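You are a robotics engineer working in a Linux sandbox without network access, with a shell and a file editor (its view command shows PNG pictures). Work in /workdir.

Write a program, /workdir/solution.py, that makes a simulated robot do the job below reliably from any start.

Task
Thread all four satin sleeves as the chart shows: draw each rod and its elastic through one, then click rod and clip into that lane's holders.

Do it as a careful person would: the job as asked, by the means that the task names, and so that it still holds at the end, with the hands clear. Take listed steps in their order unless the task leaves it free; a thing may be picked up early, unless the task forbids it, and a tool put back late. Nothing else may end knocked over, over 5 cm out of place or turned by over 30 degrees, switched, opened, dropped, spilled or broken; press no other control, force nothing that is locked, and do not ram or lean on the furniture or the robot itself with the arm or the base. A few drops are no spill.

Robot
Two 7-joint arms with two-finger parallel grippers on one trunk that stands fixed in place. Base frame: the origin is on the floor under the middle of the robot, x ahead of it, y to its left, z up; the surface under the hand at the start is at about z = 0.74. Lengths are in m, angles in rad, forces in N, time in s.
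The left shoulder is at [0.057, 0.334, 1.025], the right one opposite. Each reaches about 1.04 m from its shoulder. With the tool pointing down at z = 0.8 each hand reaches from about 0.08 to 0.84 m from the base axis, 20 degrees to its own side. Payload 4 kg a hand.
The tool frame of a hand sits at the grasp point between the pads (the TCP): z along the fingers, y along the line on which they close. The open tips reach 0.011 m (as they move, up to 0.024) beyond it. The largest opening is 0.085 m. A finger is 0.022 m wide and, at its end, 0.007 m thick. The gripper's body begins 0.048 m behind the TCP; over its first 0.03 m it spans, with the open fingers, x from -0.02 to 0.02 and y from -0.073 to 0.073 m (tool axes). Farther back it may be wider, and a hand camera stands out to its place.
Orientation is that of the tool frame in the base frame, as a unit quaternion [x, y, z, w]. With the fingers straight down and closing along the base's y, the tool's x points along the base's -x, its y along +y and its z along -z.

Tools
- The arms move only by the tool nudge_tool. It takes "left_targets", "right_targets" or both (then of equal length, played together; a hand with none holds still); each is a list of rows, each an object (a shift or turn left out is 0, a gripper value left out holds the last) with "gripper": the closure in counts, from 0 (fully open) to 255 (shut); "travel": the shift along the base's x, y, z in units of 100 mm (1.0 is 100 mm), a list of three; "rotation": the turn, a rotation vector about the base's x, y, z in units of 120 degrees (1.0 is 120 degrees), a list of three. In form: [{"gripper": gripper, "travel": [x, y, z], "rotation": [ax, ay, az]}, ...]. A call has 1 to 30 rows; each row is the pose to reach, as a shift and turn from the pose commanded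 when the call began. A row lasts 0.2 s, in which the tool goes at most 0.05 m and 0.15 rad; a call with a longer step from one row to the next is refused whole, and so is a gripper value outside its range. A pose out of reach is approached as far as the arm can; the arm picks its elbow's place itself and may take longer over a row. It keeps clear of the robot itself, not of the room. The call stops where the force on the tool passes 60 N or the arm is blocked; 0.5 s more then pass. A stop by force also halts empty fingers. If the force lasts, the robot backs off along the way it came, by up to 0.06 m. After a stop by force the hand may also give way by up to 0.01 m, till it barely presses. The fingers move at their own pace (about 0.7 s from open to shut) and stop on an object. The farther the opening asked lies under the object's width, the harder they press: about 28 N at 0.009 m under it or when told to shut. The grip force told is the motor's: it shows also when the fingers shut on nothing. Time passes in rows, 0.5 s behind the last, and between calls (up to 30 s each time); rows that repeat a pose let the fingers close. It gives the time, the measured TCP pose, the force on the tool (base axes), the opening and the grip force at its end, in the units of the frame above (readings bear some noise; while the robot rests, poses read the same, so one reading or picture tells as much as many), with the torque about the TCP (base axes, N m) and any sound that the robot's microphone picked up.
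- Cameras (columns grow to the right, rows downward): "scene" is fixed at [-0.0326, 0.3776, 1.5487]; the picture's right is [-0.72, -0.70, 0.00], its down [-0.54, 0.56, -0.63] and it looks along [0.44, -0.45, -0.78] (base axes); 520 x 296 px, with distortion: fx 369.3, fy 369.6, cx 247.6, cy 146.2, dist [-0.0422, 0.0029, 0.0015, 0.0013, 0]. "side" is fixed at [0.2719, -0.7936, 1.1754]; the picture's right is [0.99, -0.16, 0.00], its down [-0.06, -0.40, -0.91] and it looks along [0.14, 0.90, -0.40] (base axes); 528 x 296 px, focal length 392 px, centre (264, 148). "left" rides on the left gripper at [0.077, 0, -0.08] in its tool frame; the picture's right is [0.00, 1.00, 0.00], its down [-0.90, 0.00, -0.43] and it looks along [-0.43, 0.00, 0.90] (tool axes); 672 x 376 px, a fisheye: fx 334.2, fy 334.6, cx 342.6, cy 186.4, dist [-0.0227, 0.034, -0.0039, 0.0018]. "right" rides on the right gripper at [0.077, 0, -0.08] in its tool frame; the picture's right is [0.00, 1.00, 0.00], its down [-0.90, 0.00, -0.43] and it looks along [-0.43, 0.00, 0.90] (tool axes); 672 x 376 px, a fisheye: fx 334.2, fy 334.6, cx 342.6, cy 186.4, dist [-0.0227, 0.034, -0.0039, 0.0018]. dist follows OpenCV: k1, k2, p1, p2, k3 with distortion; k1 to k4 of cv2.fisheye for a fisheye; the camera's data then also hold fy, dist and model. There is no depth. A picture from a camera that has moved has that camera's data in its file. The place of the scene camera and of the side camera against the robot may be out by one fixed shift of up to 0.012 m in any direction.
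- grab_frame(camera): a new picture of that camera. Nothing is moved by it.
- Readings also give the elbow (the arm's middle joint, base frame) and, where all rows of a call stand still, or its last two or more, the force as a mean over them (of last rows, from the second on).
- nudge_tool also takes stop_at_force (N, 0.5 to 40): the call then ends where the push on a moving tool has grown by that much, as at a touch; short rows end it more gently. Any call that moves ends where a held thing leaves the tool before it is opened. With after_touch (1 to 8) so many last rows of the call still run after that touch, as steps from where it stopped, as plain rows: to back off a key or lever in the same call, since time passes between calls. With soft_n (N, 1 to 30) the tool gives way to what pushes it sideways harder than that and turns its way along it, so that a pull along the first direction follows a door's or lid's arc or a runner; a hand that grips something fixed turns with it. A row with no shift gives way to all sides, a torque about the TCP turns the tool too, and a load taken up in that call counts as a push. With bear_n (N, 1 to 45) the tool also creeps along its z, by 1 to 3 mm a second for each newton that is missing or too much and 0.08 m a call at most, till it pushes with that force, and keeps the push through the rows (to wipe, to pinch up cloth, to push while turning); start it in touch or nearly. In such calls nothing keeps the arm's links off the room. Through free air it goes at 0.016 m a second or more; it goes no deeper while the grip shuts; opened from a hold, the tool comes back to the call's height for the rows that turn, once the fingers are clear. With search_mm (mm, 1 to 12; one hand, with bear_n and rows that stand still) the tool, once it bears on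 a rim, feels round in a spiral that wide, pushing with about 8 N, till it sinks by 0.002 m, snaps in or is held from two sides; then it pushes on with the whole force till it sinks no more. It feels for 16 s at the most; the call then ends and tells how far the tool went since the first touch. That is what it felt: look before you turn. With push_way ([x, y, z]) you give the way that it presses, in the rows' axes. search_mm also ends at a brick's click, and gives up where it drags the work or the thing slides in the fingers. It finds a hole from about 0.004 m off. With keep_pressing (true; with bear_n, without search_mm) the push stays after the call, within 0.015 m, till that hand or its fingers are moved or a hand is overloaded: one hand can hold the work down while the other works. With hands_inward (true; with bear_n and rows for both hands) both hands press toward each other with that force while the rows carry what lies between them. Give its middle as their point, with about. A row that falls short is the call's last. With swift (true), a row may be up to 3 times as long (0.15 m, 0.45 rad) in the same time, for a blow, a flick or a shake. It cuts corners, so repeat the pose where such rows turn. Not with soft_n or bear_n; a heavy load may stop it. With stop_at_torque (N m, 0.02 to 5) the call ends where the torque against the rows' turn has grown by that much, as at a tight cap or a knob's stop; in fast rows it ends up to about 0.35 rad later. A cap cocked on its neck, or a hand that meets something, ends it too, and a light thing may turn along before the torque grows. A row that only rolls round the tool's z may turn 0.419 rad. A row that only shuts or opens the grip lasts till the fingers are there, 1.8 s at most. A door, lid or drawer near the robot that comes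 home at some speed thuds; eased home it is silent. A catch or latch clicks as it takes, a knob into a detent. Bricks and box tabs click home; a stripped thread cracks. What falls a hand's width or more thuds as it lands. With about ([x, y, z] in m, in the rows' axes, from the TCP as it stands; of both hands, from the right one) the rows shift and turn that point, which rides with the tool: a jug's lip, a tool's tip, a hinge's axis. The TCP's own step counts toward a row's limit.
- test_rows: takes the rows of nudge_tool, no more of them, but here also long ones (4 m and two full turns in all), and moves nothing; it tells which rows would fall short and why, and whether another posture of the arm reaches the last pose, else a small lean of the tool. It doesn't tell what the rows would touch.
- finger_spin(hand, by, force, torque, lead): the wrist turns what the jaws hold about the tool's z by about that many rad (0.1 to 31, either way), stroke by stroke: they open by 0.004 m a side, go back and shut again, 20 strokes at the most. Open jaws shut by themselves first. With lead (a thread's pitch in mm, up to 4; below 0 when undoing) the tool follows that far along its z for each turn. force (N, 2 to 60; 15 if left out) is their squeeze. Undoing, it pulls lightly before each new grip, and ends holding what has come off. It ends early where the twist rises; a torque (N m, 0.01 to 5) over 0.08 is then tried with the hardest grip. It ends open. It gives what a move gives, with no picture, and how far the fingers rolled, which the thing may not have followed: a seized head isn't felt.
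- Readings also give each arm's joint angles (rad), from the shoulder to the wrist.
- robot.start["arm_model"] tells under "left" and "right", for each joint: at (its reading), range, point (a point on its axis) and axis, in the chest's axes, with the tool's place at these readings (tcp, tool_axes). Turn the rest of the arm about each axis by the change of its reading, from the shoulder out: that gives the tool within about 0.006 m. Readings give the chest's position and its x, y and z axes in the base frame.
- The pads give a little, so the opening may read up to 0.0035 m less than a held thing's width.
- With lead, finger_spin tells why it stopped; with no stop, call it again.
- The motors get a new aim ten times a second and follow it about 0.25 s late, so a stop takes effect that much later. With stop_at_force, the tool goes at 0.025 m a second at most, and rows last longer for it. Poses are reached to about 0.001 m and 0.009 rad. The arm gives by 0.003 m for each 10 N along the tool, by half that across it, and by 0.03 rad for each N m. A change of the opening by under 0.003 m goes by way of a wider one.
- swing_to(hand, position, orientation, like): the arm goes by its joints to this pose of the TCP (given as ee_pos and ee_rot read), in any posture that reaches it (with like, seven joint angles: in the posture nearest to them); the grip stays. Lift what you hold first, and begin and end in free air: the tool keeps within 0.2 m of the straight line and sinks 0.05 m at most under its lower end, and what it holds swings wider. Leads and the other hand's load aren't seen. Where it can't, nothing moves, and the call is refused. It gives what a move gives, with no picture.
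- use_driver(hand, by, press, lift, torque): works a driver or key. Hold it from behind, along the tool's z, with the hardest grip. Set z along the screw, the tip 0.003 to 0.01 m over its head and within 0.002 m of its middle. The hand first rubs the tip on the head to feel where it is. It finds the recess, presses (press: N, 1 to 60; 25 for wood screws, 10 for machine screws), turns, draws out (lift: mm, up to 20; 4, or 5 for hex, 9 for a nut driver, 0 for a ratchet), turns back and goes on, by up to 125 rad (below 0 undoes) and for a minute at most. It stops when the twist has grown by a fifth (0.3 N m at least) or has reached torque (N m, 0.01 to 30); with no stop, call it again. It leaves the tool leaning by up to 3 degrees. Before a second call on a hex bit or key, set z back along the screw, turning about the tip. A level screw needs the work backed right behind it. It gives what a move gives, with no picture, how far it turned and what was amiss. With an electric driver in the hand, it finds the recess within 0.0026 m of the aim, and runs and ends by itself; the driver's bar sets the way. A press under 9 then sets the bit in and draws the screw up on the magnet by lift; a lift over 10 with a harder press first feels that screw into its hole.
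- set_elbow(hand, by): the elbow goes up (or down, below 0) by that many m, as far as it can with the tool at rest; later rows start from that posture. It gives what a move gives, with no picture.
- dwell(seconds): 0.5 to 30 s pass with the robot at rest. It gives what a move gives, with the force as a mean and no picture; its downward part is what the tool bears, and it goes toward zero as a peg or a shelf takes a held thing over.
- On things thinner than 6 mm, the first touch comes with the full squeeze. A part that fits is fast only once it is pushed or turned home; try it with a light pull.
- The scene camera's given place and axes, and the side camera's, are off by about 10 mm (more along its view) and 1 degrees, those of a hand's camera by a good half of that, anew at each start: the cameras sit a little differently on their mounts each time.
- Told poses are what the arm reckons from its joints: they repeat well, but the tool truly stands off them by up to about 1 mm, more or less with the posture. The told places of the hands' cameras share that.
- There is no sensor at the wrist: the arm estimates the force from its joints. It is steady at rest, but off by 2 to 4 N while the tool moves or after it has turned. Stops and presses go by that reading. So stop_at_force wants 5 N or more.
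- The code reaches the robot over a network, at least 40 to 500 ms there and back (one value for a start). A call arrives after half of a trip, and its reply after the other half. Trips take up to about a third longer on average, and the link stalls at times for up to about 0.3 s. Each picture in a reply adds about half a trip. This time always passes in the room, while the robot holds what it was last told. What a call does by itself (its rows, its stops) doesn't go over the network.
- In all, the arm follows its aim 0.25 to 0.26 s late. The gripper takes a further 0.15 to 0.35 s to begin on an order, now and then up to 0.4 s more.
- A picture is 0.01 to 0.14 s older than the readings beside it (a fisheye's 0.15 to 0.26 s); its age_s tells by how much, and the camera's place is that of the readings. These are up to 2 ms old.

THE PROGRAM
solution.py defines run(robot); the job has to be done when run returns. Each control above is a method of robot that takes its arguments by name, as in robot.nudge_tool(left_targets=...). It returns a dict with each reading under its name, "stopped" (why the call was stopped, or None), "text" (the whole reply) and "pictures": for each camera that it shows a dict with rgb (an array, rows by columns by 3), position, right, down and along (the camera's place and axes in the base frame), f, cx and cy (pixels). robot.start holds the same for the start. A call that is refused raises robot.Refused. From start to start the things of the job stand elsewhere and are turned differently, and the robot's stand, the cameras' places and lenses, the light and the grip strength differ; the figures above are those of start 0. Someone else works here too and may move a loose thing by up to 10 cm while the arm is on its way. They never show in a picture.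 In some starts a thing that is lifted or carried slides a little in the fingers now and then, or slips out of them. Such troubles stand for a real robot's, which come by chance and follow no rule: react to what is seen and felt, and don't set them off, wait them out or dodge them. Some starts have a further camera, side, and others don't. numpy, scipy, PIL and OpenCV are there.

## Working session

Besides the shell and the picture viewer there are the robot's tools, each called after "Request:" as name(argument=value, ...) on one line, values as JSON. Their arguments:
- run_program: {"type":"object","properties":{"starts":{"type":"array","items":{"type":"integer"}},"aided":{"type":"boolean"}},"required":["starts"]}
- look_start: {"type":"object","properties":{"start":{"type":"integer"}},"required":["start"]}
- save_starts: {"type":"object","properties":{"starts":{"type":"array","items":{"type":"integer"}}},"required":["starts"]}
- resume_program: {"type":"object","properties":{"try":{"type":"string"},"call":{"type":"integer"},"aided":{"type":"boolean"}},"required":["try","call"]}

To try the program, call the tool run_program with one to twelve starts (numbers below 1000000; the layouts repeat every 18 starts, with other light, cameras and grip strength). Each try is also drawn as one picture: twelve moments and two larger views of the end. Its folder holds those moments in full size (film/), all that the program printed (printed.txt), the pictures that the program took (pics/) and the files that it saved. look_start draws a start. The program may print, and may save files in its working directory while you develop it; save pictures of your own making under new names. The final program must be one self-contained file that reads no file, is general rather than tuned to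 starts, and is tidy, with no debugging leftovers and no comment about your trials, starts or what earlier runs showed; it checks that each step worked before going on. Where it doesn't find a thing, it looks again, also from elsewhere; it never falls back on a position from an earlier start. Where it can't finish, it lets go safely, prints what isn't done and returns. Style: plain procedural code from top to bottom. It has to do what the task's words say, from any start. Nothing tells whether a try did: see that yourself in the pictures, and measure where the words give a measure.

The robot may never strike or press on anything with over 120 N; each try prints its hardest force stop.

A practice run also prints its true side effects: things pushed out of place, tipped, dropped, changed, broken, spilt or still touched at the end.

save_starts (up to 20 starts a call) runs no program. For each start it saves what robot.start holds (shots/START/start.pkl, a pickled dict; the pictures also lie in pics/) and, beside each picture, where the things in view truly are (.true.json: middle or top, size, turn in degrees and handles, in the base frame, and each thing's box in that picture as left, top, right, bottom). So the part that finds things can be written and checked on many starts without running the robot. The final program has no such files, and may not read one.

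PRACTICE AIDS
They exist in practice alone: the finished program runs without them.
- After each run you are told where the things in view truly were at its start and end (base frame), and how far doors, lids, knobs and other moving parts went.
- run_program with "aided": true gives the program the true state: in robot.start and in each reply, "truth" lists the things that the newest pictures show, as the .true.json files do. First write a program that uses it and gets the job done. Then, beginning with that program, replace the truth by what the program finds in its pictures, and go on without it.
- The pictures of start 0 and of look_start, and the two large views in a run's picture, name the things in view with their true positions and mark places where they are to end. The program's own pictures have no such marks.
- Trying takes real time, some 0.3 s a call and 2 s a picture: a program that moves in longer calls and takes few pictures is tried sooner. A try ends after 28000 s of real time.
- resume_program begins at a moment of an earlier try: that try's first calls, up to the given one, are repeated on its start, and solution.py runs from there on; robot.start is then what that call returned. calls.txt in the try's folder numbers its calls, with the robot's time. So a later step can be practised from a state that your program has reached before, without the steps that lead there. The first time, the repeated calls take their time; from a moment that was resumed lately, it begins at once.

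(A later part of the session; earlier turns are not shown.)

```bash
cd /workdir; ls; wc -l src/*.py; cat dev/build.sh; cat src/a_head.py src/b_camera.py
```

```text
dev
log.txt
pics
runs
shots
solution.py
src
src_030
src_033
src_036
src_039
start0
v
   36 src/a_head.py
   98 src/b_camera.py
  217 src/c_jig.py
  171 src/d_clip.py
  233 src/e_rod.py
   43 src/f_eye.py
  288 src/g_motion.py
   59 src/h_survey.py
  239 src/i_feed.py
  486 src/j_finish.py
 1870 total
#!/bin/bash
# build.sh main.py : development build with tracing
cd /workdir; cat src/[a-y]_*.py dev/trace.py "$@" > solution.py; python -c "import ast;ast.parse(open('/workdir/solution.py').read())"
"""Thread four sleeves: draw each rod and its elastic through a tube, then click rod and clip home.

The jig frame has its origin in the middle of the board's top face: u runs across the lanes (from
the red to the white one), v along them (from the rod holders to the cradles) and w up.
"""
import itertools
import re
from types import SimpleNamespace

import cv2
import numpy as np
from scipy import ndimage
from scipy.optimize import least_squares
from scipy.spatial import ConvexHull, cKDTree
from scipy.spatial.transform import Rotation

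# ---------------------------------------------------------------- sizes of the things (m)

TABLE_Z = 0.74
BOARD_HALF = np.array([0.1672, 0.36])
BOARD_THICK = 0.012
BOARD_BLUENESS = -0.45       # log of blue over red
LANE_COLOURS = ("red", "yellow", "blue", "white")
LANE_U = -0.127 + 0.076 * np.arange(4)
TUBE_W, TUBE_REST_W, TUBE_MOUTH_V, TUBE_END_V = 0.0355, 0.030, 0.040, -0.0385
HOLDER_V, HOLDER_SEAT_W, HOLDER_TOP_W = -0.1755, 0.018, 0.022
TRAY_DU, TRAY_V, TRAY_FLOOR_W = 0.038, 0.0774, 0.006
CRADLE_V, CRADLE_SEAT_W = (0.084, 0.186), 0.0143
CRADLES = np.array([(u + side, v, 0) for u in LANE_U for side in (-0.009, 0.009) for v in CRADLE_V])
TRAYS = np.array([(u + TRAY_DU + du, TRAY_V + dv, 0) for u in LANE_U for du in (-0.02, 0, 0.02) for dv in (-0.012, 0.012, 0.035)])
ROD_LENGTH, ROD_RADIUS, EYE_LENGTH, EYE_HALF_WIDTH = 0.15, 0.0025, 0.014, 0.003
SEATED_TAIL_V = HOLDER_V + ROD_LENGTH / 2
CORD_LENGTH, CORD_RADIUS = 0.24, 0.0018
TIP_REACH = 0.024            # how far the shut fingertips reach beyond the TCP
HANDS = ("left", "right")


# ---------------------------------------------------------------- hand cameras

def unit(vector):
    return vector / np.maximum(np.linalg.norm(vector, axis=-1, keepdims=True), 1e-12)


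def make_view(picture, hand, reading):
    """A hand camera's picture with its told place and the mask of what the fingers leave free."""
    left, _, right = np.linalg.svd(np.array([picture["right"], picture["down"], picture["along"]], float).T)
    view = {"rgb": picture["rgb"], "hand": hand, "told_place": np.array(picture["position"], float),
            "told_axes": left @ right, "focal": np.array([picture["f"], picture["fy"]]),
            "centre": np.array([picture["cx"], picture["cy"]]), "dist": np.array(picture["dist"], float),
            "tcp": np.array(reading[hand + "_ee_pos"], float),
            "tool": Rotation.from_quat(reading[hand + "_ee_rot"]).as_matrix(),
            "width": reading[hand + "_width"]}
    view["log"] = np.log(cv2.GaussianBlur(view["rgb"].astype(np.float32), (0, 0), 0.7) + 8)
    return view


def mount(view, error):
    """Correct the view's place by the camera's mounting error (shift and turn in its own axes)."""
    view["place"] = view["told_place"] + view["told_axes"] @ error[:3]
    view["axes"] = view["told_axes"] @ Rotation.from_rotvec(error[3:]).as_matrix()
    return view


def lens_stretch(view, angle):
    k, square = view["dist"], angle * angle
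    return 1 + square * (k[0] + square * (k[1] + square * (k[2] + square * k[3])))


def project(view, points):
    local = (points - view["place"]) @ view["axes"]
    radius = np.maximum(np.hypot(local[..., 0], local[..., 1]), 1e-9)
    angle = np.minimum(np.arctan2(radius, local[..., 2]), 1.6)
    return local[..., :2] * (angle * lens_stretch(view, angle) / radius)[..., None] * view["focal"] + view["centre"]


def rays(view, pixels):
    flat = (pixels - view["centre"]) / view["focal"]
    angle = radius = np.maximum(np.hypot(flat[..., 0], flat[..., 1]), 1e-9)
    for _ in range(6):
        angle = radius / lens_stretch(view, angle)
    local = np.concatenate([flat * (np.sin(angle) / radius)[..., None], np.cos(angle)[..., None]], -1)
    return local @ view["axes"].T


def sample(image, pixels, outside=0.0):
    """Bilinear values of an image at an array of (column, row) places."""
    flat = np.asarray(pixels, np.float32).reshape(-1, 2)
    count = len(flat)
    flat = np.concatenate([flat, np.zeros((1024 - count % 1024, 2), np.float32)]).reshape(-1, 1024, 2)
    values = cv2.remap(image, flat, None, cv2.INTER_LINEAR, borderValue=[outside] * 3)
    return values.reshape((-1,) + image.shape[2:])[:count].reshape(np.shape(pixels)[:-1] + image.shape[2:])


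def disc(radius):
    return cv2.getStructuringElement(cv2.MORPH_ELLIPSE, (2 * radius + 1, 2 * radius + 1))


def box(x0, x1, y0, y1, z0, z1):
    return np.array(list(itertools.product((x0, x1), (y0, y1), (z0, z1))), float)


def finger_parts(width):
    """Convex hulls round pads, finger backs and links, in the tool frame."""
    half = width / 2
    tip = 0.011 + 0.013 * np.sqrt(max(0.0, 1 - (width / 0.086) ** 2))
    parts = []
    for side in (-1, 1):
        pad = box(-0.012, 0.012, half - 0.001, half + 0.009, tip - 0.038, tip + 0.001)
        back = np.vstack([box(-0.009, 0.009, half, half + 0.012, tip - 0.012, tip - 0.010),
                          box(-0.009, 0.009, half, half + 0.018, tip - 0.045, tip - 0.035)])
        links = np.vstack([box(-0.020, 0.020, half + 0.001, half + 0.033, tip - 0.050, tip - 0.038),
                           box(-0.020, 0.020, 0.008, 0.073, -0.095, -0.075)])
        parts += [part * [1, side, 1] for part in (pad, back, links)]
    return parts


def outline(view, corners):
    """The picture polygon of a convex body."""
    first, second = np.triu_indices(len(corners), 1)
    points = np.vstack([corners[first] + (corners[second] - corners[first]) * t for t in np.linspace(0, 1, 5)])
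    return cv2.convexHull(np.round(np.clip(project(view, points), -4000, 4000)).astype(np.int32))


def free_mask(view, margin=2):
    """1 where the picture shows the room, 0 on the fingers, the border and the lens's dark corners."""
    height, width = view["rgb"].shape[:2]
    columns, rows = np.meshgrid(np.arange(width), np.arange(height))
    radius = np.hypot((columns - view["centre"][0]) / view["focal"][0], (rows - view["centre"][1]) / view["focal"][1])
    mask = (radius < 1.04).astype(np.uint8)
    for part in finger_parts(view["width"]):
        cv2.fillConvexPoly(mask, outline(view, part @ view["tool"].T + view["tcp"]), 0)
    kernel = np.ones((2 * margin + 1, 2 * margin + 1), np.uint8)
    return cv2.erode(mask, kernel, borderValue=0).astype(np.float32)
```

```bash
cd /workdir; cat src/c_jig.py
```

```text
# ---------------------------------------------------------------- the jig: model, search and fit

def prism(profile, v0, v1):
    return np.array([[u, v, w] for u, w in profile for v in (v0, v1)])


def cylinder(u, w, radius, v0, v1, sides=12):
    angles = np.arange(sides) * 2 * np.pi / sides
    return prism(zip(u + radius * np.cos(angles), w + radius * np.sin(angles)), v0, v1)


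def jig_parts():
    """The jig as named convex parts, in the jig frame."""
    parts = [("board", box(-BOARD_HALF[0], BOARD_HALF[0], -BOARD_HALF[1], BOARD_HALF[1], -BOARD_THICK, 0))]
    for colour, u in zip(LANE_COLOURS, LANE_U):
        tray = u + TRAY_DU
        shapes = [box(u - 0.0034, u + 0.0034, -0.324, 0.058, 0, 0.0002),
                  box(u - 0.0143, u + 0.0143, -0.3385, -0.31, 0, 0.0002),
                  box(u - 0.0085, u + 0.0085, HOLDER_V - 0.016, HOLDER_V + 0.016, 0, 0.0155),
                  box(tray - 0.0246, tray + 0.0246, TRAY_V - 0.0151, TRAY_V + 0.0151, 0, TRAY_FLOOR_W)]
        for side in (-1, 1):
            jaw = ((0.003, 0.0155), (0.0085, 0.0155), (0.009, HOLDER_TOP_W), (0.006, HOLDER_TOP_W), (0.003, 0.019))
            shapes.append(prism([(u + side * du, w) for du, w in jaw], HOLDER_V - 0.016, HOLDER_V + 0.016))
            shapes.append(box(tray + side * 0.021, tray + side * 0.0246, TRAY_V - 0.0151, TRAY_V + 0.0151, 0, 0.0098))
        parts += [(colour, shape) for shape in shapes]
        parts += [("tube", cylinder(u, TUBE_W, 0.0145, 0.026, TUBE_MOUTH_V)),
                  ("tube", cylinder(u, TUBE_W, 0.0103, TUBE_END_V, 0.026)),
                  ("tube", box(u - 0.008, u + 0.008, 0.028, TUBE_MOUTH_V, 0, TUBE_W)),
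                  ("sleeve", np.vstack([cylinder(u, TUBE_W, 0.0225, -0.018, 0.012),
                                        cylinder(u, TUBE_W, 0.0145, -0.034, 0.027)]))]
        parts += [("cradle", box(u - 0.009, u + 0.009, v - 0.004, v + 0.004, 0, 0.0175)) for v in CRADLE_V]
    return [(name, corners, ConvexHull(corners).equations) for name, corners in parts]


JIG_PARTS = jig_parts()
JIG_NAMES = np.array([part[0] for part in JIG_PARTS] + ["none"])


def turn_z(angle):
    return np.array([[np.cos(angle), -np.sin(angle), 0], [np.sin(angle), np.cos(angle), 0], [0, 0, 1]])


def to_base(jig, points):
    """jig is (x, y, z, yaw) of the jig frame in the base frame."""
    return np.asarray(points, float) @ turn_z(jig[3]).T + jig[:3]


def to_jig(jig, points):
    return (np.asarray(points, float) - jig[:3]) @ turn_z(jig[3])


def first_hit(origin, directions, hulls):
    """For each ray the index of the first convex hull that it meets (-1 for none) and the distance."""
    nearest, index = np.full(len(directions), np.inf), np.full(len(directions), -1)
    for number, planes in enumerate(hulls):
        slope = directions @ planes[:, :3].T
        reach = -(planes[:, :3] @ origin + planes[:, 3]) / np.where(np.abs(slope) < 1e-12, 1e-12, slope)
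        enter = np.where(slope < 0, reach, 0).max(1)
        hit = (enter <= np.where(slope >= 0, reach, np.inf).min(1)) & (enter < nearest)
        nearest[hit], index[hit] = enter[hit], number
    return index, nearest


def colour_feature(log, name):
    """A value that is higher on the named colour than on what surrounds it."""
    red, green, blue = log[..., 0], log[..., 1], log[..., 2]
    return {"red": red - green, "yellow": 0.8 * (green - blue), "blue": 0.6 * (blue - red),
            "white": 1.5 * (blue - red), "board": 1.2 * (red - blue)}[name]


def find_jig(views):
    """Rough jig pose from the red, yellow and blue markings, or None."""
    step = 0.003
    xs, ys = np.meshgrid(np.arange(-0.05, 1.0, step), np.arange(-0.9, 0.7, step), indexing="ij")
    plane = np.stack([xs, ys, np.full_like(xs, TABLE_Z + BOARD_THICK + 0.003)], -1)
    evidence = np.zeros((3,) + xs.shape, np.float32)
    for view in views:
        pixels = project(view, plane)
        for layer, (colour, level) in zip(evidence, (("red", 0.65), ("yellow", 0.8), ("blue", 0.4))):
            mask = (colour_feature(view["log"], colour) > level) * free_mask(view)
            np.maximum(layer, sample(mask, pixels), out=layer)
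    evidence = [cv2.GaussianBlur(layer, (0, 0), 1.5) for layer in evidence]
    best_score, best = 0.0, None
    for yaw in np.radians(np.arange(-20, 20.1, 1.0)):
        scores = []
        for layer, colour in zip(evidence, LANE_COLOURS):
            template = np.zeros((181, 261), np.float32)
            for name, corners, _ in JIG_PARTS:
                if name == colour:
                    cells = (corners @ turn_z(yaw).T)[:, 1::-1] / step + [130, 90]
                    cv2.fillConvexPoly(template, cv2.convexHull(np.round(cells).astype(np.int32)), 1)
            scores.append(np.maximum(cv2.filter2D(layer, -1, template / template.sum(), borderType=0), 0))
        score = sum(np.sqrt(score) for score in scores) / 3
        row, column = np.unravel_index(score.argmax(), score.shape)
        if score[row, column] > best_score:
            best_score = score[row, column]
            best = np.array([xs[row, column], ys[row, column], TABLE_Z + BOARD_THICK, yaw])
    return best if best_score > 0.4 else None


def jig_edges(view, jig):
    """Points on the outlines of the board and of its coloured parts that the view should show."""
    origin = to_jig(jig, view["place"])
    points, tangents, owners = [], [], []
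    for name, corners, _ in JIG_PARTS:
        if name in LANE_COLOURS or name == "board":
            offsets = corners - origin
            ring = corners[ConvexHull(offsets[:, :2] / -offsets[:, 2:]).vertices]
            for start, end in zip(ring, np.roll(ring, -1, 0)):
                length = np.linalg.norm(end - start)
                count = int(length / (0.004 if length < 0.06 else 0.01))
                points += [start + (end - start) * (i + 0.5) / count for i in range(count)]
                tangents += [(end - start) / length] * count
                owners += [name] * count
    points, owners = np.array(points), np.array(owners)
    pixels = project(view, to_base(jig, points))
    along = unit(project(view, to_base(jig, points + 1e-4 * np.array(tangents))) - pixels)
    normals = np.stack([-along[:, 1], along[:, 0]], 1)
    keep = sample(free_mask(view, 5), pixels) > 0.99
    points, owners, pixels, normals = points[keep], owners[keep], pixels[keep], normals[keep]
    hulls = [part[2] for part in JIG_PARTS]
    inner, outer, farther = (JIG_NAMES[first_hit(origin, rays(view, pixels + shift * normals) @ turn_z(jig[3]), hulls)[0]]
                             for shift in (-0.5, 0.7, 3.0))
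    beyond = np.where(owners == "board", "none", "board")
    keep = (inner == owners) & (outer == beyond) & (farther == beyond)
    return points[keep], pixels[keep], normals[keep], owners[keep]


def measure_edges(view, pixels, normals, owners, reach):
    """How far along its normal each edge truly lies (pixels); nan where none is seen."""
    steps = np.arange(-reach - 3, reach + 3.01, 0.5)
    lines = pixels[:, None] + steps[None, :, None] * normals[:, None]
    colours, logs = sample(view["rgb"].astype(np.float32), lines), sample(view["log"], lines)
    shifts = np.full(len(pixels), np.nan)
    for i, name in enumerate(owners):
        feature = colour_feature(logs[i], name)
        drop = feature[3:-9] - feature[9:-3]
        k = drop.argmax()
        if drop[k] > 0.25:
            piece = colours[i, k + 1:k + 12] - colours[i, k + 11]
            inside = np.clip(piece @ piece[0] / (piece[0] @ piece[0] + 1e-6), 0, 1)
            shifts[i] = steps[k + 1] + 0.5 * (inside.sum() - 0.5)
    return shifts


def softened(gaps, scale):
    """Residuals whose squares grow only slowly beyond the scale, so that outliers count for little."""
    return np.sign(gaps) * scale * np.sqrt(np.log1p((gaps / scale) ** 2))


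def fit_jig(views, jig, errors, reaches, calibrate):
    """Fit the jig pose, and with calibrate the cameras' mounting errors too, to the views' edges.

    Returns the pose, the errors and the share of the expected edges that was found in place.
    """
    start = np.concatenate([jig] + [errors[hand] for hand in HANDS])
    leeway = np.array(([1, 1, 0.0003, 1] if calibrate else [0.001, 0.001, 0.00003, 0.002]) + ([0.004] * 3 + [0.008] * 3) * 2)
    free = 16 if calibrate else 4
    values, share = start.copy(), 0.0

    def unpack(x):
        x = np.concatenate([x, start[free:]])
        return x[:4], {"left": x[4:10], "right": x[10:16]}

    for reach in reaches:
        jig, errors = unpack(values[:free])
        found, expected = [], 0
        for view in views:
            points, pixels, normals, owners = jig_edges(mount(view, errors[view["hand"]]), jig)
            shifts = measure_edges(view, pixels, normals, owners, reach)
            seen = np.isfinite(shifts)
            expected += len(points)
            found.append((points[seen], (pixels + shifts[:, None] * normals)[seen], normals[seen]))

        def misfit(x):
            pose, mounts = unpack(x)
            gaps = [((project(mount(view, mounts[view["hand"]]), to_base(pose, points)) - targets) * normals).sum(1)
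                    for view, (points, targets, normals) in zip(views, found)]
            return np.concatenate([softened(np.concatenate(gaps), scale), (x - start[:free]) / leeway[:free]])

        scale = max(0.6, reach / 5)
        result = least_squares(misfit, values[:free], x_scale=1e-3, max_nfev=15)
        values[:free] = result.x
        share = np.count_nonzero(np.abs(result.fun[:-free]) < softened(1.5, scale)) / max(expected, 40)
    jig, errors = unpack(values[:free])
    for view in views:
        mount(view, errors[view["hand"]])
    return jig, errors, share



def camera_tint(view, jig):
    """How much too blue the camera shows things, judged by the bare board."""
    us, vs = np.meshgrid(np.linspace(-0.15, 0.15, 30), np.linspace(-0.34, 0.34, 60))
    pixels = project(view, to_base(jig, np.stack([us, vs, 0 * us], -1)))
    logs = sample(view["log"], pixels)[sample(view["free"], pixels) > 0.99]
    return float(np.median(logs[:, 2] - logs[:, 0]) - BOARD_BLUENESS)


def mark_colours(view, jig, tint):
    """Add to the view how blue it is, where that blue is an elastic's, where stripes might pass for metal and what the tubes hide."""
    view["blue"] = view["log"][..., 2] - view["log"][..., 0] - tint
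    blue_parts, stripes, tubes = np.zeros((3,) + view["blue"].shape, np.uint8)
    for name, corners, _ in JIG_PARTS:
        if name == "blue":
            cv2.fillConvexPoly(blue_parts, outline(view, to_base(jig, corners)), 1)
        if name in ("tube", "sleeve") and corners[:, 2].min() > 0:
            cv2.fillConvexPoly(tubes, outline(view, to_base(jig, corners)), 1)
        if name in ("blue", "white") and corners[:, 2].max() < 0.001:
            sides = np.linspace(corners[[0, 4]], corners[[2, 6]], 30)
            border = project(view, to_base(jig, np.vstack([sides[:, 0], sides[::-1, 1]])))
            cv2.fillPoly(stripes, [np.round(border).astype(np.int32)], 1)
    view["cord"] = np.clip((view["blue"] - 0.11) / 0.12, 0, 1) * (cv2.dilate(blue_parts, disc(3)) == 0)
    view["open"] = view["free"] * (1 - cv2.dilate(tubes, disc(2))).astype(np.float32)
    view["painted"] = cv2.dilate(stripes, disc(2)).astype(np.float32)
    return view
```

```bash
cd /workdir; cat src/d_clip.py src/e_rod.py src/f_eye.py
```

```text
# ---------------------------------------------------------------- the clips: model and fit
# The clip frame has its origin under the middle of the mouth: a runs back toward the handles,
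# b across the clip and c up from the base. The base is the one long face that shows no wires.

CLIP_CORNERS = np.array([[a, b, c] for a, c in ((0, 0), (0.024, 0), (0.0185, 0.0195), (0, 0.004))
                         for b in (-0.0205, 0.0205)])
CLIP_MIDDLE = np.array([0.0135, 0, 0.0069])
UPPER_GRIP, LOWER_GRIP, BODY_GRIP = np.array([[0.033, 0, 0.035], [0.044, 0, 0.001], [0.012, 0, 0.008]])
HANDLE_WIDTH, BODY_WIDTH = 0.0125, 0.04
CLIP_FLIP = Rotation.from_rotvec(np.pi * unit(np.array([21.25, 0, 7.75]))).as_matrix()
CLIP_FACES = np.unique(ConvexHull(CLIP_CORNERS).equations.round(6), axis=0)
CLIP_TOUCH = np.abs(CLIP_CORNERS @ CLIP_FACES[:, :3].T + CLIP_FACES[:, 3]) < 1e-5
CLIP_EDGES = np.array([(i, j, *np.flatnonzero(CLIP_TOUCH[i] & CLIP_TOUCH[j])) for i in range(8) for j in range(i)
                       if np.count_nonzero(CLIP_TOUCH[i] & CLIP_TOUCH[j]) == 2])
PATCH_STEP, PATCH_HALF = 0.0004, 200
RANDOM = np.random.default_rng(0)


def wire_points(bends, count):
    """Evenly spaced points on both legs of a handle, from its bends in mm."""
    bends = np.array(bends) / 1000
    run = np.concatenate([[0], np.cumsum(np.linalg.norm(np.diff(bends, axis=0), axis=1))])
    leg = np.stack([np.interp((np.arange(count) + 0.5) / count * run[-1], run, column) for column in bends.T], 1)
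    return np.vstack([leg, leg * [1, -1, 1]])


CLIP_WIRES = np.vstack([
    wire_points([(0.6, 8, 6), (23, 2.8, 26), (31, 6.5, 33), (36, 5.5, 37.3), (38.5, 0, 39.3)], 14),
    wire_points([(25, 3.7, 1), (30.5, 2.8, 1), (41.5, 6.5, 1), (48, 5.5, 1), (51, 0, 1)], 7)])


def make_patch(view, target):
    """An undistorted cut-out round a place, with maps of what is dark and of what is a bright wire."""
    along = unit(target - view["place"])
    right = unit(np.cross(view["axes"][:, 1], along))
    axes = np.stack([right, np.cross(along, right), along], 1)
    steps = np.arange(-PATCH_HALF, PATCH_HALF + 1) * PATCH_STEP
    pixels = project(view, target + steps[None, :, None] * axes[:, 0] + steps[:, None, None] * axes[:, 1])
    log, free = sample(view["log"], pixels), (sample(view["open"], pixels) > 0.99).astype(np.float32)
    bright, cord = log.max(2), sample(view["cord"], pixels)
    level = np.percentile(bright[free > 0], 65) if free.any() else 0.0
    dark = np.clip((level - cv2.morphologyEx(bright, cv2.MORPH_OPEN, disc(5)) - 0.2) / 1.1, 0, 1).astype(np.float32)
    ridge = cv2.morphologyEx(log[..., 1], cv2.MORPH_TOPHAT, disc(5))
    wire = np.clip((ridge - 0.04) / (0.22 + 0.6 * dark), 0, 1) * (1 - cv2.dilate(cord, disc(2)))
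    maps = {blur: np.dstack([cv2.GaussianBlur(dark, (0, 0), blur),
                             cv2.GaussianBlur(cv2.dilate(wire, disc(blur - 1)), (0, 0), blur), free])
            for blur in (1, 2, 4, 6)}
    return {"place": view["place"], "axes": axes, "maps": maps, "log": log,
            "focal": np.linalg.norm(target - view["place"]) / PATCH_STEP}


def patch_pixels(patch, turns, middles, points):
    """Where points of the clip fall in a patch, for many poses of the clip."""
    local = (points - CLIP_MIDDLE).astype(np.float32) @ (turns.transpose(0, 2, 1) @ patch["axes"]).astype(np.float32)
    local += ((middles - patch["place"]) @ patch["axes"]).astype(np.float32)[:, None]
    return local[..., :2] * (np.float32(patch["focal"]) / local[..., 2:]) + PATCH_HALF


def clip_scores(patches, turns, middles, blur):
    """For many poses, how well the body's outline and the wires match, each from about 0 to 1."""
    sums = np.zeros((4, len(turns)))
    for patch in patches:
        eye = np.einsum("nij,ni->nj", turns, patch["place"] - middles) + CLIP_MIDDLE
        above = eye @ CLIP_FACES[:, :3].T + CLIP_FACES[:, 3]
        corners = patch_pixels(patch, turns, middles, CLIP_CORNERS)
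        first, run = corners[:, CLIP_EDGES[:, 0]], corners[:, CLIP_EDGES[:, 1]] - corners[:, CLIP_EDGES[:, 0]]
        length = np.hypot(run[..., 0], run[..., 1]) + 1e-6
        normals = run[..., ::-1] * np.float32([1, -1])
        normals *= (np.sign(((first - corners.mean(1, keepdims=True)) * normals).sum(2)) * (1 + blur) / length)[..., None]
        points = first[:, :, None] + run[:, :, None] * np.float32([[0.14], [0.38], [0.62], [0.86]])
        inner, outer = (sample(patch["maps"][blur], points + side * normals[:, :, None]) for side in (-1, 1))
        on_outline = above[:, CLIP_EDGES[:, 2]] * above[:, CLIP_EDGES[:, 3]] < 0
        weights = (length * on_outline)[..., None] * inner[..., 2] * outer[..., 2]
        sums[0] += (weights * np.tanh((inner[..., 0] - outer[..., 0]) / 0.35)).sum((1, 2))
        sums[1] += weights.sum((1, 2))

        clear = (CLIP_WIRES @ CLIP_FACES[:, :3].T + CLIP_FACES[:, 3]).astype(np.float32)
        slope = above.astype(np.float32)[:, None] - clear + 1e-9
        crossing = -clear / slope
        hidden = np.where(slope < 0, crossing, 0).max(2) < np.where(slope > 0, crossing, 1).min(2)
        wires = sample(patch["maps"][blur], patch_pixels(patch, turns, middles, CLIP_WIRES))
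        weights = ~hidden * wires[..., 2]
        sums[2] += (weights * (wires[..., 1] - 0.3)).sum(1)
        sums[3] += wires[..., 2].sum(1)
    return sums[0] / (sums[1] + 200), sums[2] / (sums[3] + 10) / 0.55


def rest_heights(turns):
    """How high the middle of a clip lies over what it rests on."""
    return -(turns[:, 2] @ (np.vstack([CLIP_CORNERS, CLIP_WIRES]) - CLIP_MIDDLE).T).min(1)


def refine_clip(patches, turns, middles, stages, doubt):
    """Improve poses by random steps that get finer, keeping fewer and fewer of the best. Doubt tells how unlikely poses are."""
    def match(blur):
        return sum(clip_scores(patches, turns, middles, blur)) - doubt(turns, middles)

    for keep, flip, tries, blur, spread in stages:
        best = np.argsort(-match(blur))[:keep]
        turns, middles = turns[best], middles[best]
        if flip:
            turns, middles = np.vstack([turns, turns @ CLIP_FLIP]), np.vstack([middles, middles])
        for _ in range(4):
            noise = RANDOM.normal(size=(len(turns), tries, 6)) * RANDOM.uniform(0.2, 1, (len(turns), tries, 1)) * spread
            noise[:, 0] = 0
            noise = noise.reshape(-1, 6)
            turns = Rotation.from_rotvec(noise[:, :3] * 60).as_matrix() @ np.repeat(turns, tries, 0)
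            middles = np.repeat(middles, tries, 0) + noise[:, 3:]
            scores = match(blur).reshape(-1, tries)
            best = scores.argmax(1) + tries * np.arange(len(scores))
            turns, middles = turns[best], middles[best]
    best = match(1).argmax()
    outline_match, wire_match = clip_scores(patches, turns, middles, 1)
    return SimpleNamespace(axes=turns[best], middle=middles[best], origin=middles[best] - turns[best] @ CLIP_MIDDLE,
                           outline=outline_match[best], wires=wire_match[best], doubt=doubt(turns, middles)[best])


FINE_STAGES = ((10, True, 40, 2, 0.0012), (4, False, 100, 1, 0.0006), (2, False, 150, 1, 0.0003))


def clip_turns(pitches, count):
    """Random orientations of a clip that lies with its mouth raised by about one of these angles (degrees)."""
    angles = np.stack([RANDOM.uniform(0, 360, count), RANDOM.choice(pitches, count), np.zeros(count)], 1)
    return Rotation.from_euler("ZYX", angles + RANDOM.normal(size=(count, 3)) * 5, degrees=True).as_matrix()


def fit_clip(views, sights, floor):
    """The pose of the clip whose body lies on these lines of sight, given as (camera's place, point)."""
    def afloat(turns, middles):
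        return 12 * np.clip(np.abs(middles[:, 2] - rest_heights(turns) - floor) - 0.003, 0, 0.025)

    turns = np.vstack([clip_turns([0, 108, -139], 1500), Rotation.random(3500, random_state=RANDOM).as_matrix()])
    places, points = np.array(sights)[RANDOM.integers(len(sights), size=len(turns))].transpose(1, 0, 2)
    heights = floor + rest_heights(turns) + RANDOM.exponential(0.002, len(turns))
    middles = places + (points - places) * ((heights - places[:, 2]) / (points - places)[:, 2])[:, None]
    patches = [make_patch(view, middles.mean(0)) for view in views]
    stages = ((250, False, 10, 6, 0.004), (40, True, 25, 4, 0.0025)) + FINE_STAGES
    return refine_clip(patches, turns, middles, stages, afloat)


def refit_clip(view, origin, axes):
    """The pose of a clip that is about where it is expected. What one view leaves open stays as expected."""
    def astray(turns, middles):
        shifts = middles + turns @ (UPPER_GRIP - CLIP_MIDDLE) - origin - axes @ UPPER_GRIP
        return 0.35 * np.linalg.norm(turns - axes, axis=(1, 2)) + 30 * np.linalg.norm(shifts, axis=1)

    middle = origin + axes @ CLIP_MIDDLE
    noise = RANDOM.normal(size=(600, 6)) * RANDOM.uniform(0, 1, (600, 1)) * 0.004
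    turns = Rotation.from_rotvec(noise[:, :3] * 60).as_matrix() @ axes
    stages = ((20, False, 30, 4, 0.002), (8, False, 60, 2, 0.0012)) + FINE_STAGES[1:]
    return refine_clip([make_patch(view, middle)], turns, middle + noise[:, 3:], stages, astray)


def clip_is_there(view, clip):
    """Whether the view shows the clip where it was, as far as it isn't hidden."""
    if sample(view["open"], project(view, clip.origin + CLIP_CORNERS @ clip.axes.T)).mean() < 0.6:
        return True
    check = refit_clip(view, clip.origin, clip.axes)
    moved = is_clip(check) and np.linalg.norm((check.middle - clip.middle)[:2]) > 0.006
    return check.outline + check.wires > 0.4 and not moved


def is_standing(clip):
    """Whether the clip stands on the ends of its handles, mouth up."""
    return clip.axes[2, 0] < -0.8


def is_clip(clip):
    return clip is not None and clip.outline > 0.15 and (clip.outline + clip.wires > 0.75 or clip.outline > 0.55)


# ---------------------------------------------------------------- plan views and the rods
# A rod is known by its two ends, the tail (with the eye and the elastic) and the nose.

PLAN_STEP, PLAN_HALF, PLAN_Z = 0.001, 400, TABLE_Z + BOARD_THICK + 0.004


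def make_plan(view):
    """The view laid flat on the board's plane, with maps of thin metal, elastic and dark bodies."""
    if "plan" not in view:
        along = view["axes"][:, 2]
        middle = view["place"] + along * (PLAN_Z - view["place"][2]) / min(along[2], -0.5)
        steps = np.arange(-PLAN_HALF, PLAN_HALF + 1) * PLAN_STEP
        points = np.stack(np.meshgrid(middle[0] + steps, middle[1] + steps, [PLAN_Z]), -1)[:, :, 0]
        pixels = project(view, points)
        sharp = np.linalg.norm(np.gradient(pixels, axis=0), axis=2) + np.linalg.norm(np.gradient(pixels, axis=1), axis=2)
        free = (sample(view["free"], pixels) > 0.99) & (sharp > 0.9)
        log, blue = sample(view["log"], pixels), sample(view["blue"], pixels)
        bright = log.mean(2)
        usual_bright = cv2.medianBlur(np.clip(bright * 70 - 140, 0, 255).astype(np.uint8), 19) / 70 + 2
        usual_blue = cv2.medianBlur(np.clip(blue * 100 + 128, 0, 255).astype(np.uint8), 19) / 100 - 1.28
        warm = np.clip(-usual_blue / 0.15 - 0.7, 0, 1)
        metal = warm * (blue - usual_blue - 0.05) / 0.3 + (1 - warm) * (np.abs(bright - usual_bright) - 0.02) / 0.16
        cord = sample(view["cord"], pixels)
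        metal = np.clip(metal, 0, 1) * (1 - cv2.dilate(cord, disc(1))) * (1 - sample(view["painted"], pixels))
        level = np.percentile(log.max(2)[free], 60)
        shade = level - cv2.morphologyEx(log.max(2), cv2.MORPH_OPEN, disc(2))
        dark = (shade > 0.6) & (blue < 0.3) & (blue > np.where(shade > 0.9, -0.5, -0.3))
        dark = cv2.morphologyEx(dark.astype(np.uint8), cv2.MORPH_OPEN, disc(4)) * (sample(view["open"], pixels) > 0.99)
        view["plan"] = SimpleNamespace(
            place=view["place"], middle=middle, points=points, dark=dark * free, cord=cord * free,
            near_cord=cv2.dilate(cv2.GaussianBlur(cord, (0, 0), 1) * free, disc(7)).astype(np.float32),
            ground=np.dstack([usual_bright, usual_blue, free]).astype(np.float32),
            maps=np.dstack([cv2.GaussianBlur(metal, (0, 0), 1), cv2.GaussianBlur(cv2.dilate(cord, disc(1)), (0, 0), 1.5),
                            free]).astype(np.float32))
    return view["plan"]


def plan_pixels(plan, points):
    scale = (plan.place[2] - PLAN_Z) / (plan.place[2] - points[..., 2:])
    return (plan.place[:2] + (points[..., :2] - plan.place[:2]) * scale - plan.middle[:2]) / PLAN_STEP + PLAN_HALF


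def rod_scores(plans, tails, ways):
    """For many rods, given by tail and direction, how well the shaft and how well the ends match."""
    across = unit(np.cross(ways, [0, 0, 1]))[:, None]
    sums = np.zeros((6, len(tails)))

    def read(image, plan, reaches, aside=0.0):
        return sample(image, plan_pixels(plan, tails[:, None] + ways[:, None] * reaches[:, None] + aside * across))

    shaft = np.linspace(0.012, ROD_LENGTH - 0.004, 16)
    for plan in plans:
        on, left, right = (read(plan.maps, plan, shaft, aside) for aside in (0, -0.007, 0.007))
        grounds = read(plan.ground, plan, shaft, -0.008) - read(plan.ground, plan, shaft, 0.008)
        edge = np.clip(np.abs(grounds[..., :2]).sum(2) / 0.3 - 0.3, 0, 1)
        seen = on[..., 2] * left[..., 2] * right[..., 2]
        sums[0] += (seen * (on[..., 0] - 0.4 * (left[..., 0] + right[..., 0]) - 0.6 * edge - 0.2 * on[..., 1])).sum(1)
        sums[1] += seen.sum(1)
        tail = read(plan.maps, plan, np.array([-0.02, -0.012, -0.005, -0.002, 0.005, 0.01, 0.016]))
        ring = sum(read(plan.maps, plan, np.array([0.005]), aside)[:, 0, 0] for aside in (-0.003, 0.003))
        seen = tail[..., 2].min(1)
        sums[2] += seen * (tail[..., 1] @ [0, 0, 0.3, 0.5, -0.2, -0.2, -0.1] + 0.4 * ring
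                           + tail[..., 0] @ [-0.3, -0.3, 0, 0, -0.6, 0.2, 0.3])
        sums[3] += seen
        nose = read(plan.maps, plan, ROD_LENGTH + np.array([-0.006, -0.002, 0.002, 0.006, 0.014, 0.022]))
        seen = nose[..., 2].min(1)
        sums[4] += seen * (nose[..., 0] @ [0.5, 0.5, -0.3, -0.3, -0.2, -0.2])
        sums[5] += seen
    return sums[0] / (sums[1] + 4), 0.6 * sums[2] / (sums[3] + 0.3) + 0.4 * sums[4] / (sums[5] + 0.3)


def rod_match(plans, tails, ways):
    shaft, ends = rod_scores(plans, tails, ways)
    tied = np.mean([sample(plan.near_cord, plan_pixels(plan, tails)) for plan in plans], 0)
    return shaft + 0.4 * ends - 0.5 * np.abs(ways[:, 2]) - 0.15 * np.clip(1 - 2 * tied, 0, 1)


def refine_rod(plans, tails, ways):
    """The best rod near these guesses."""
    for stage, (keep, spread) in enumerate(((6, 0.004), (4, 0.003), (2, 0.002), (8, 0.002), (4, 0.002), (2, 0.001), (2, 0.0005))):
        if stage == 3:
            best = rod_match(plans, tails, ways).argmax()
            slid = tails[best] + np.arange(-0.06, 0.06, 0.002)[:, None] * ways[best]
            tails, ways = np.vstack([slid, slid + ways[best] * ROD_LENGTH]), np.repeat([ways[best], -ways[best]], len(slid), 0)
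        best = np.argsort(-rod_match(plans, tails, ways))[:keep]
        noise = RANDOM.normal(size=(2, keep, 120, 3)) * RANDOM.uniform(0.1, 1, (keep, 120, 1)) * spread
        noise[:, :, 0] = 0
        middles = (tails + ways * ROD_LENGTH / 2)[best, None] + noise[0]
        ways = unit(ways[best, None] + noise[1] * 10).reshape(-1, 3)
        tails = middles.reshape(-1, 3) - ways * ROD_LENGTH / 2
    best = rod_match(plans, tails, ways).argmax()
    shaft, ends = rod_scores(plans, tails[best, None], ways[best, None])
    return SimpleNamespace(tail=tails[best], way=ways[best], nose=tails[best] + ways[best] * ROD_LENGTH,
                           shaft=shaft[0], ends=ends[0])


def gap_to_rod(points, rod):
    """The level distance of points from a rod."""
    reach = np.clip((points - rod.tail) @ rod.way, 0, ROD_LENGTH)
    return np.linalg.norm((points - rod.tail - reach[..., None] * rod.way)[..., :2], axis=-1)


def find_rods(views):
    """All rods in the views, best match first. Each starts where an elastic does."""
    plans, guesses = [make_plan(view) for view in views], []
    angles = np.radians(np.arange(0, 360, 2.0))
    fan = np.stack([np.cos(angles), np.sin(angles), 0 * angles], 1)
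    for plan in plans:
        near_metal = cv2.dilate(plan.maps[..., 0], disc(9)) > 0.5
        starts = plan.points[::2, ::2][((plan.cord > 0.5) & near_metal)[::2, ::2]]
        starts = starts[RANDOM.permutation(len(starts))[:1200]]
        tails, ways = np.repeat(starts, len(fan), 0), np.tile(fan, (len(starts), 1))
        quick = sample(plan.maps[..., 0].copy(), plan_pixels(plan, tails[:, None] + ways[:, None] * np.linspace(0.02, 0.14, 7)[:, None]))
        best = np.argsort(-quick.mean(1))[:8000]
        tails, ways = tails[best], ways[best]
        scores = rod_match([plan], tails, ways)
        while len(scores) and scores.max() > 0.35:
            best = scores.argmax()
            guesses.append((scores[best], plan, tails[best], ways[best]))
            offsets = tails + ways * ROD_LENGTH / 2 - tails[best] - ways[best] * ROD_LENGTH / 2
            scores[(np.linalg.norm(offsets, axis=1) < 0.03) & (ways @ ways[best] > 0.97)] = 0
    rods = []
    for _, plan, tail, way in sorted(guesses, key=lambda guess: -guess[0])[:24]:
        heights = TABLE_Z + np.arange(0.0025, 0.04, 0.003)
        tails = plan.place + (tail - plan.place) * ((plan.place[2] - heights) / (plan.place[2] - PLAN_Z))[:, None]
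        rods.append(refine_rod(plans, tails, np.tile(way, (len(tails), 1))))
    found = []
    for rod in sorted(rods, key=lambda rod: -rod.shaft - rod.ends):
        shaft = np.linspace(rod.tail, rod.nose, 10)
        if rod.shaft > 0.3 and rod.ends > 0.25 and all(np.mean(gap_to_rod(shaft, other) < 0.004) < 0.35 for other in found):
            found.append(rod)
    return found


def cord_on_rod(views, rod):
    """Whether an elastic lies across the rod's shaft."""
    shaft = rod.tail + np.arange(0.02, ROD_LENGTH - 0.004, 0.002)[:, None] * rod.way
    maps = np.array([sample(view["plan"].maps, plan_pixels(view["plan"], shaft)) for view in views])
    return np.max((maps[..., 1] * maps[..., 2]).sum(0) / (maps[..., 2].sum(0) + 0.2)) > 0.55


def find_nose(views, jig, lane):
    """The rod that lies in the tube with its nose out at the far end, or None."""
    lengths, sides = np.array(list(itertools.product(np.arange(0.017, 0.08, 0.0005), np.linspace(-0.06, 0.06, 7)))).T
    ways = unit(np.stack([sides, -np.ones_like(sides), 0 * sides], 1)) @ turn_z(jig[3]).T
    noses = to_base(jig, (LANE_U[lane], TUBE_END_V, TUBE_REST_W)) + ways * lengths[:, None]
    shafts = noses[:, None] - ways[:, None] * (np.linspace(0.05, 0.8, 8) * lengths[:, None])[..., None]
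    tips = noses[:, None] + ways[:, None] * np.array([-0.004, -0.0015, 0.0015, 0.004])[:, None]
    scores = np.zeros(len(noses))
    for view in views:
        plan = make_plan(view)
        scores += sample(plan.maps, plan_pixels(plan, shafts))[..., 0].mean(1) / len(views)
        scores += sample(plan.maps, plan_pixels(plan, tips))[..., 0] @ [0.5, 0.5, -0.5, -0.5] / len(views)
    best = (scores - 0.7 * np.abs(sides)).argmax()
    if scores[best] < 0.85:
        return None
    return SimpleNamespace(nose=noses[best], way=ways[best], tail=noses[best] - ways[best] * ROD_LENGTH, shaft=scores[best])


def drawn_rod_scores(views, jig, lane, tails, ways):
    """For many rods in the jig frame, how much of their length shows as metal beyond the tube and off the holders."""
    points = tails[:, None] + ways[:, None] * np.linspace(0.004, ROD_LENGTH, 50)[:, None]
    beyond = (points[..., 1] < TUBE_END_V - 0.003) & (np.abs(points[..., 1] - HOLDER_V) > 0.018)
    evidence, seen = 0, 0.5
    for view in views:
        plan = make_plan(view)
        maps = sample(plan.maps, plan_pixels(plan, to_base(jig, points)))
        bare = maps[..., 2] * (1 - sample(view["painted"], project(view, to_base(jig, points))))
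        evidence, seen = evidence + bare * (maps[..., 0] - maps[..., 1] - 0.3), seen + bare
    leaving = tails + ways * ((TUBE_END_V - tails[:, 1:2]) / ways[:, 1:2])
    off_tube = np.linalg.norm(leaving - [LANE_U[lane], TUBE_END_V, TUBE_REST_W + 0.001], axis=1) * (tails[:, 1] > TUBE_END_V)
    sunk = np.maximum(ROD_RADIUS - points[..., 2].min(1), 0)
    return (beyond * evidence / seen).mean(1) - 30 * (np.maximum(off_tube - 0.004, 0) + sunk)


def find_drawn_rod(views, jig, lane):
    """The rod that is more than half out of the lane's tube, drooping from it or lying beyond it, or None."""
    ways = unit(RANDOM.normal((0, -1, -0.05), (0.2, 0, 0.12), (8000, 3)))
    tails = RANDOM.uniform((-0.04, -0.16, ROD_RADIUS), (0.04, TUBE_END_V, TUBE_REST_W), ways.shape)
    tails[::3] = [0, TUBE_END_V, TUBE_REST_W] - ways[::3] * RANDOM.uniform(0, ROD_LENGTH - 0.02, (len(ways[::3]), 1))
    tails[:, 0] += LANE_U[lane]
    for keep, spread in ((40, 0.005), (20, 0.003), (10, 0.002), (5, 0.001), (5, 0.0005)):
        best = np.argsort(-drawn_rod_scores(views, jig, lane, tails, ways))[:keep]
        noise = RANDOM.normal(size=(keep, 100, 7)) * RANDOM.uniform(0, spread, (keep, 100, 1))
        tails = (tails[best, None] + noise[..., :3] + 5 * noise[..., 6:] * ways[best, None]).reshape(-1, 3)
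        ways = unit(ways[best, None] + 8 * noise[..., 3:6]).reshape(-1, 3)
    scores = drawn_rod_scores(views, jig, lane, tails, ways)
    best = scores.argmax()
    if scores[best] < 0.1 or tails[best, 1] > TUBE_END_V + ROD_LENGTH / 2:
        return None
    tail, way = to_base(jig, tails[best]), turn_z(jig[3]) @ ways[best]
    return SimpleNamespace(tail=tail, way=way, nose=tail + way * ROD_LENGTH, shaft=scores[best])


def dark_points(view, jig):
    """The places in the plan that show a dark body, but for the chart's foot."""
    plan = make_plan(view)
    points = plan.points[plan.dark > 0]
    u, v, _ = to_jig(jig, points).T
    return points[(u < BOARD_HALF[0] - 0.004) | (v > 0.3)]


def floor_under(jig, place):
    """The height of the board or of the table under a place."""
    return jig[2] if np.all(np.abs(to_jig(jig, place)[:2]) < BOARD_HALF + 0.012) else TABLE_Z


def find_clip(views, jig, near, within, others):
    """The clip whose dark body is nearest to a place, or None. Bodies at the other places come last."""
    spots = [dark_points(view, jig) for view in views]
    spots = [view["place"] + (points - view["place"]) * (view["place"][2] - near[2]) / (view["place"][2] - PLAN_Z)
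             for view, points in zip(views, spots)]
    points = np.vstack(spots)
    costs = np.linalg.norm(points - near, axis=1)
    if len(others):
        costs += 0.08 * (cKDTree(others[:, :2]).query(points[:, :2])[0] < 0.012)
    for _ in range(3):
        if not len(points) or costs.min() > within:
            break
        sights = []
        for view, seen in zip(views, spots):
            spot = points[costs.argmin()]
            if len(seen) and np.linalg.norm(seen - spot, axis=1).min() < 0.025:
                for _ in range(5):
                    spot = seen[np.linalg.norm(seen - spot, axis=1) < 0.03].mean(0)
                sights.append((view["place"], spot))
        clip = fit_clip(views, sights, floor_under(jig, sights[0][1]))
        if is_clip(clip) or clip.outline > 0.33:
            return clip
        costs[np.linalg.norm(points - points[costs.argmin()], axis=1) < 0.04] = np.inf
    return None


# ---------------------------------------------------------------- the eye of a rod that lies in its holder
# The rod has eight flats and rests on one of them; it only clicks home with the right one up.

FLAT = np.pi / 4
STRIP_STEP = 0.00025


def lane_strip(view, jig, lane):
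    """How much bluer than the board a strip round the seated rod's tail is. Its rows run along v."""
    us, vs = np.meshgrid(np.arange(-36, 37), np.arange(-260, 261))
    places = np.stack([us, vs, 0 * us], -1) * STRIP_STEP + [LANE_U[lane], SEATED_TAIL_V, HOLDER_SEAT_W]
    pixels = project(view, to_base(jig, places))
    blue = sample(view["blue"], pixels)
    bare = (sample(view["free"], pixels) > 0.99) & (sample(view["painted"], pixels) < 0.01)
    board = max(np.percentile(blue, 20), BOARD_BLUENESS - 0.05)
    return (np.clip(blue - board, 0, 1) * bare).astype(np.float32)


def eye_pattern(view, jig, lane, roll):
    """How the strip shows the end of the shaft, the eye and, from row 84 on, the elastic."""
    camera = to_jig(jig, view["place"]) - [LANE_U[lane], SEATED_TAIL_V, HOLDER_SEAT_W]
    angles = np.linspace(0, 2 * np.pi, 25)
    across = EYE_HALF_WIDTH * np.clip(1.3 * np.sin(angles), -1, 1)
    ring = np.stack([across * np.cos(roll), EYE_LENGTH * (0.47 * np.cos(angles) - 0.5), across * np.sin(roll)], 1)
    ring = (ring[:, :2] - ring[:, 2:] * camera[:2] / camera[2]) / STRIP_STEP + [22, 84]
    pattern = np.zeros((97, 45), np.float32)
    cv2.polylines(pattern, [np.round(ring).astype(np.int32)], False, 0.4, 5)
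    cv2.fillConvexPoly(pattern, np.array([[18, 30], [26, 30], [33, 8], [33, 0], [11, 0], [11, 8]], np.int32), 0.45)
    pattern[84:, 15:30] = 1.0
    return cv2.GaussianBlur(pattern, (0, 0), 3.0)


def find_eye(views, jig, lane):
    """The place along the lane of the rod's tail, and its roll but for a half turn, and how well each roll matches."""
    flats, scores = (0, 1, -1, 2), 0
    for view in views:
        strip = lane_strip(view, jig, lane)
        matches = [cv2.matchTemplate(strip, eye_pattern(view, jig, lane, flat * FLAT), cv2.TM_CCOEFF_NORMED).max(1) for flat in flats]
        scores += cv2.blur(np.array(matches), (3, 1)) / len(views)
    number, row = np.unravel_index(scores.argmax(), scores.shape)
    return SimpleNamespace(tail_v=SEATED_TAIL_V + (row + 84 - 260) * STRIP_STEP, flats=flats[number], scores=scores.max(1))
```

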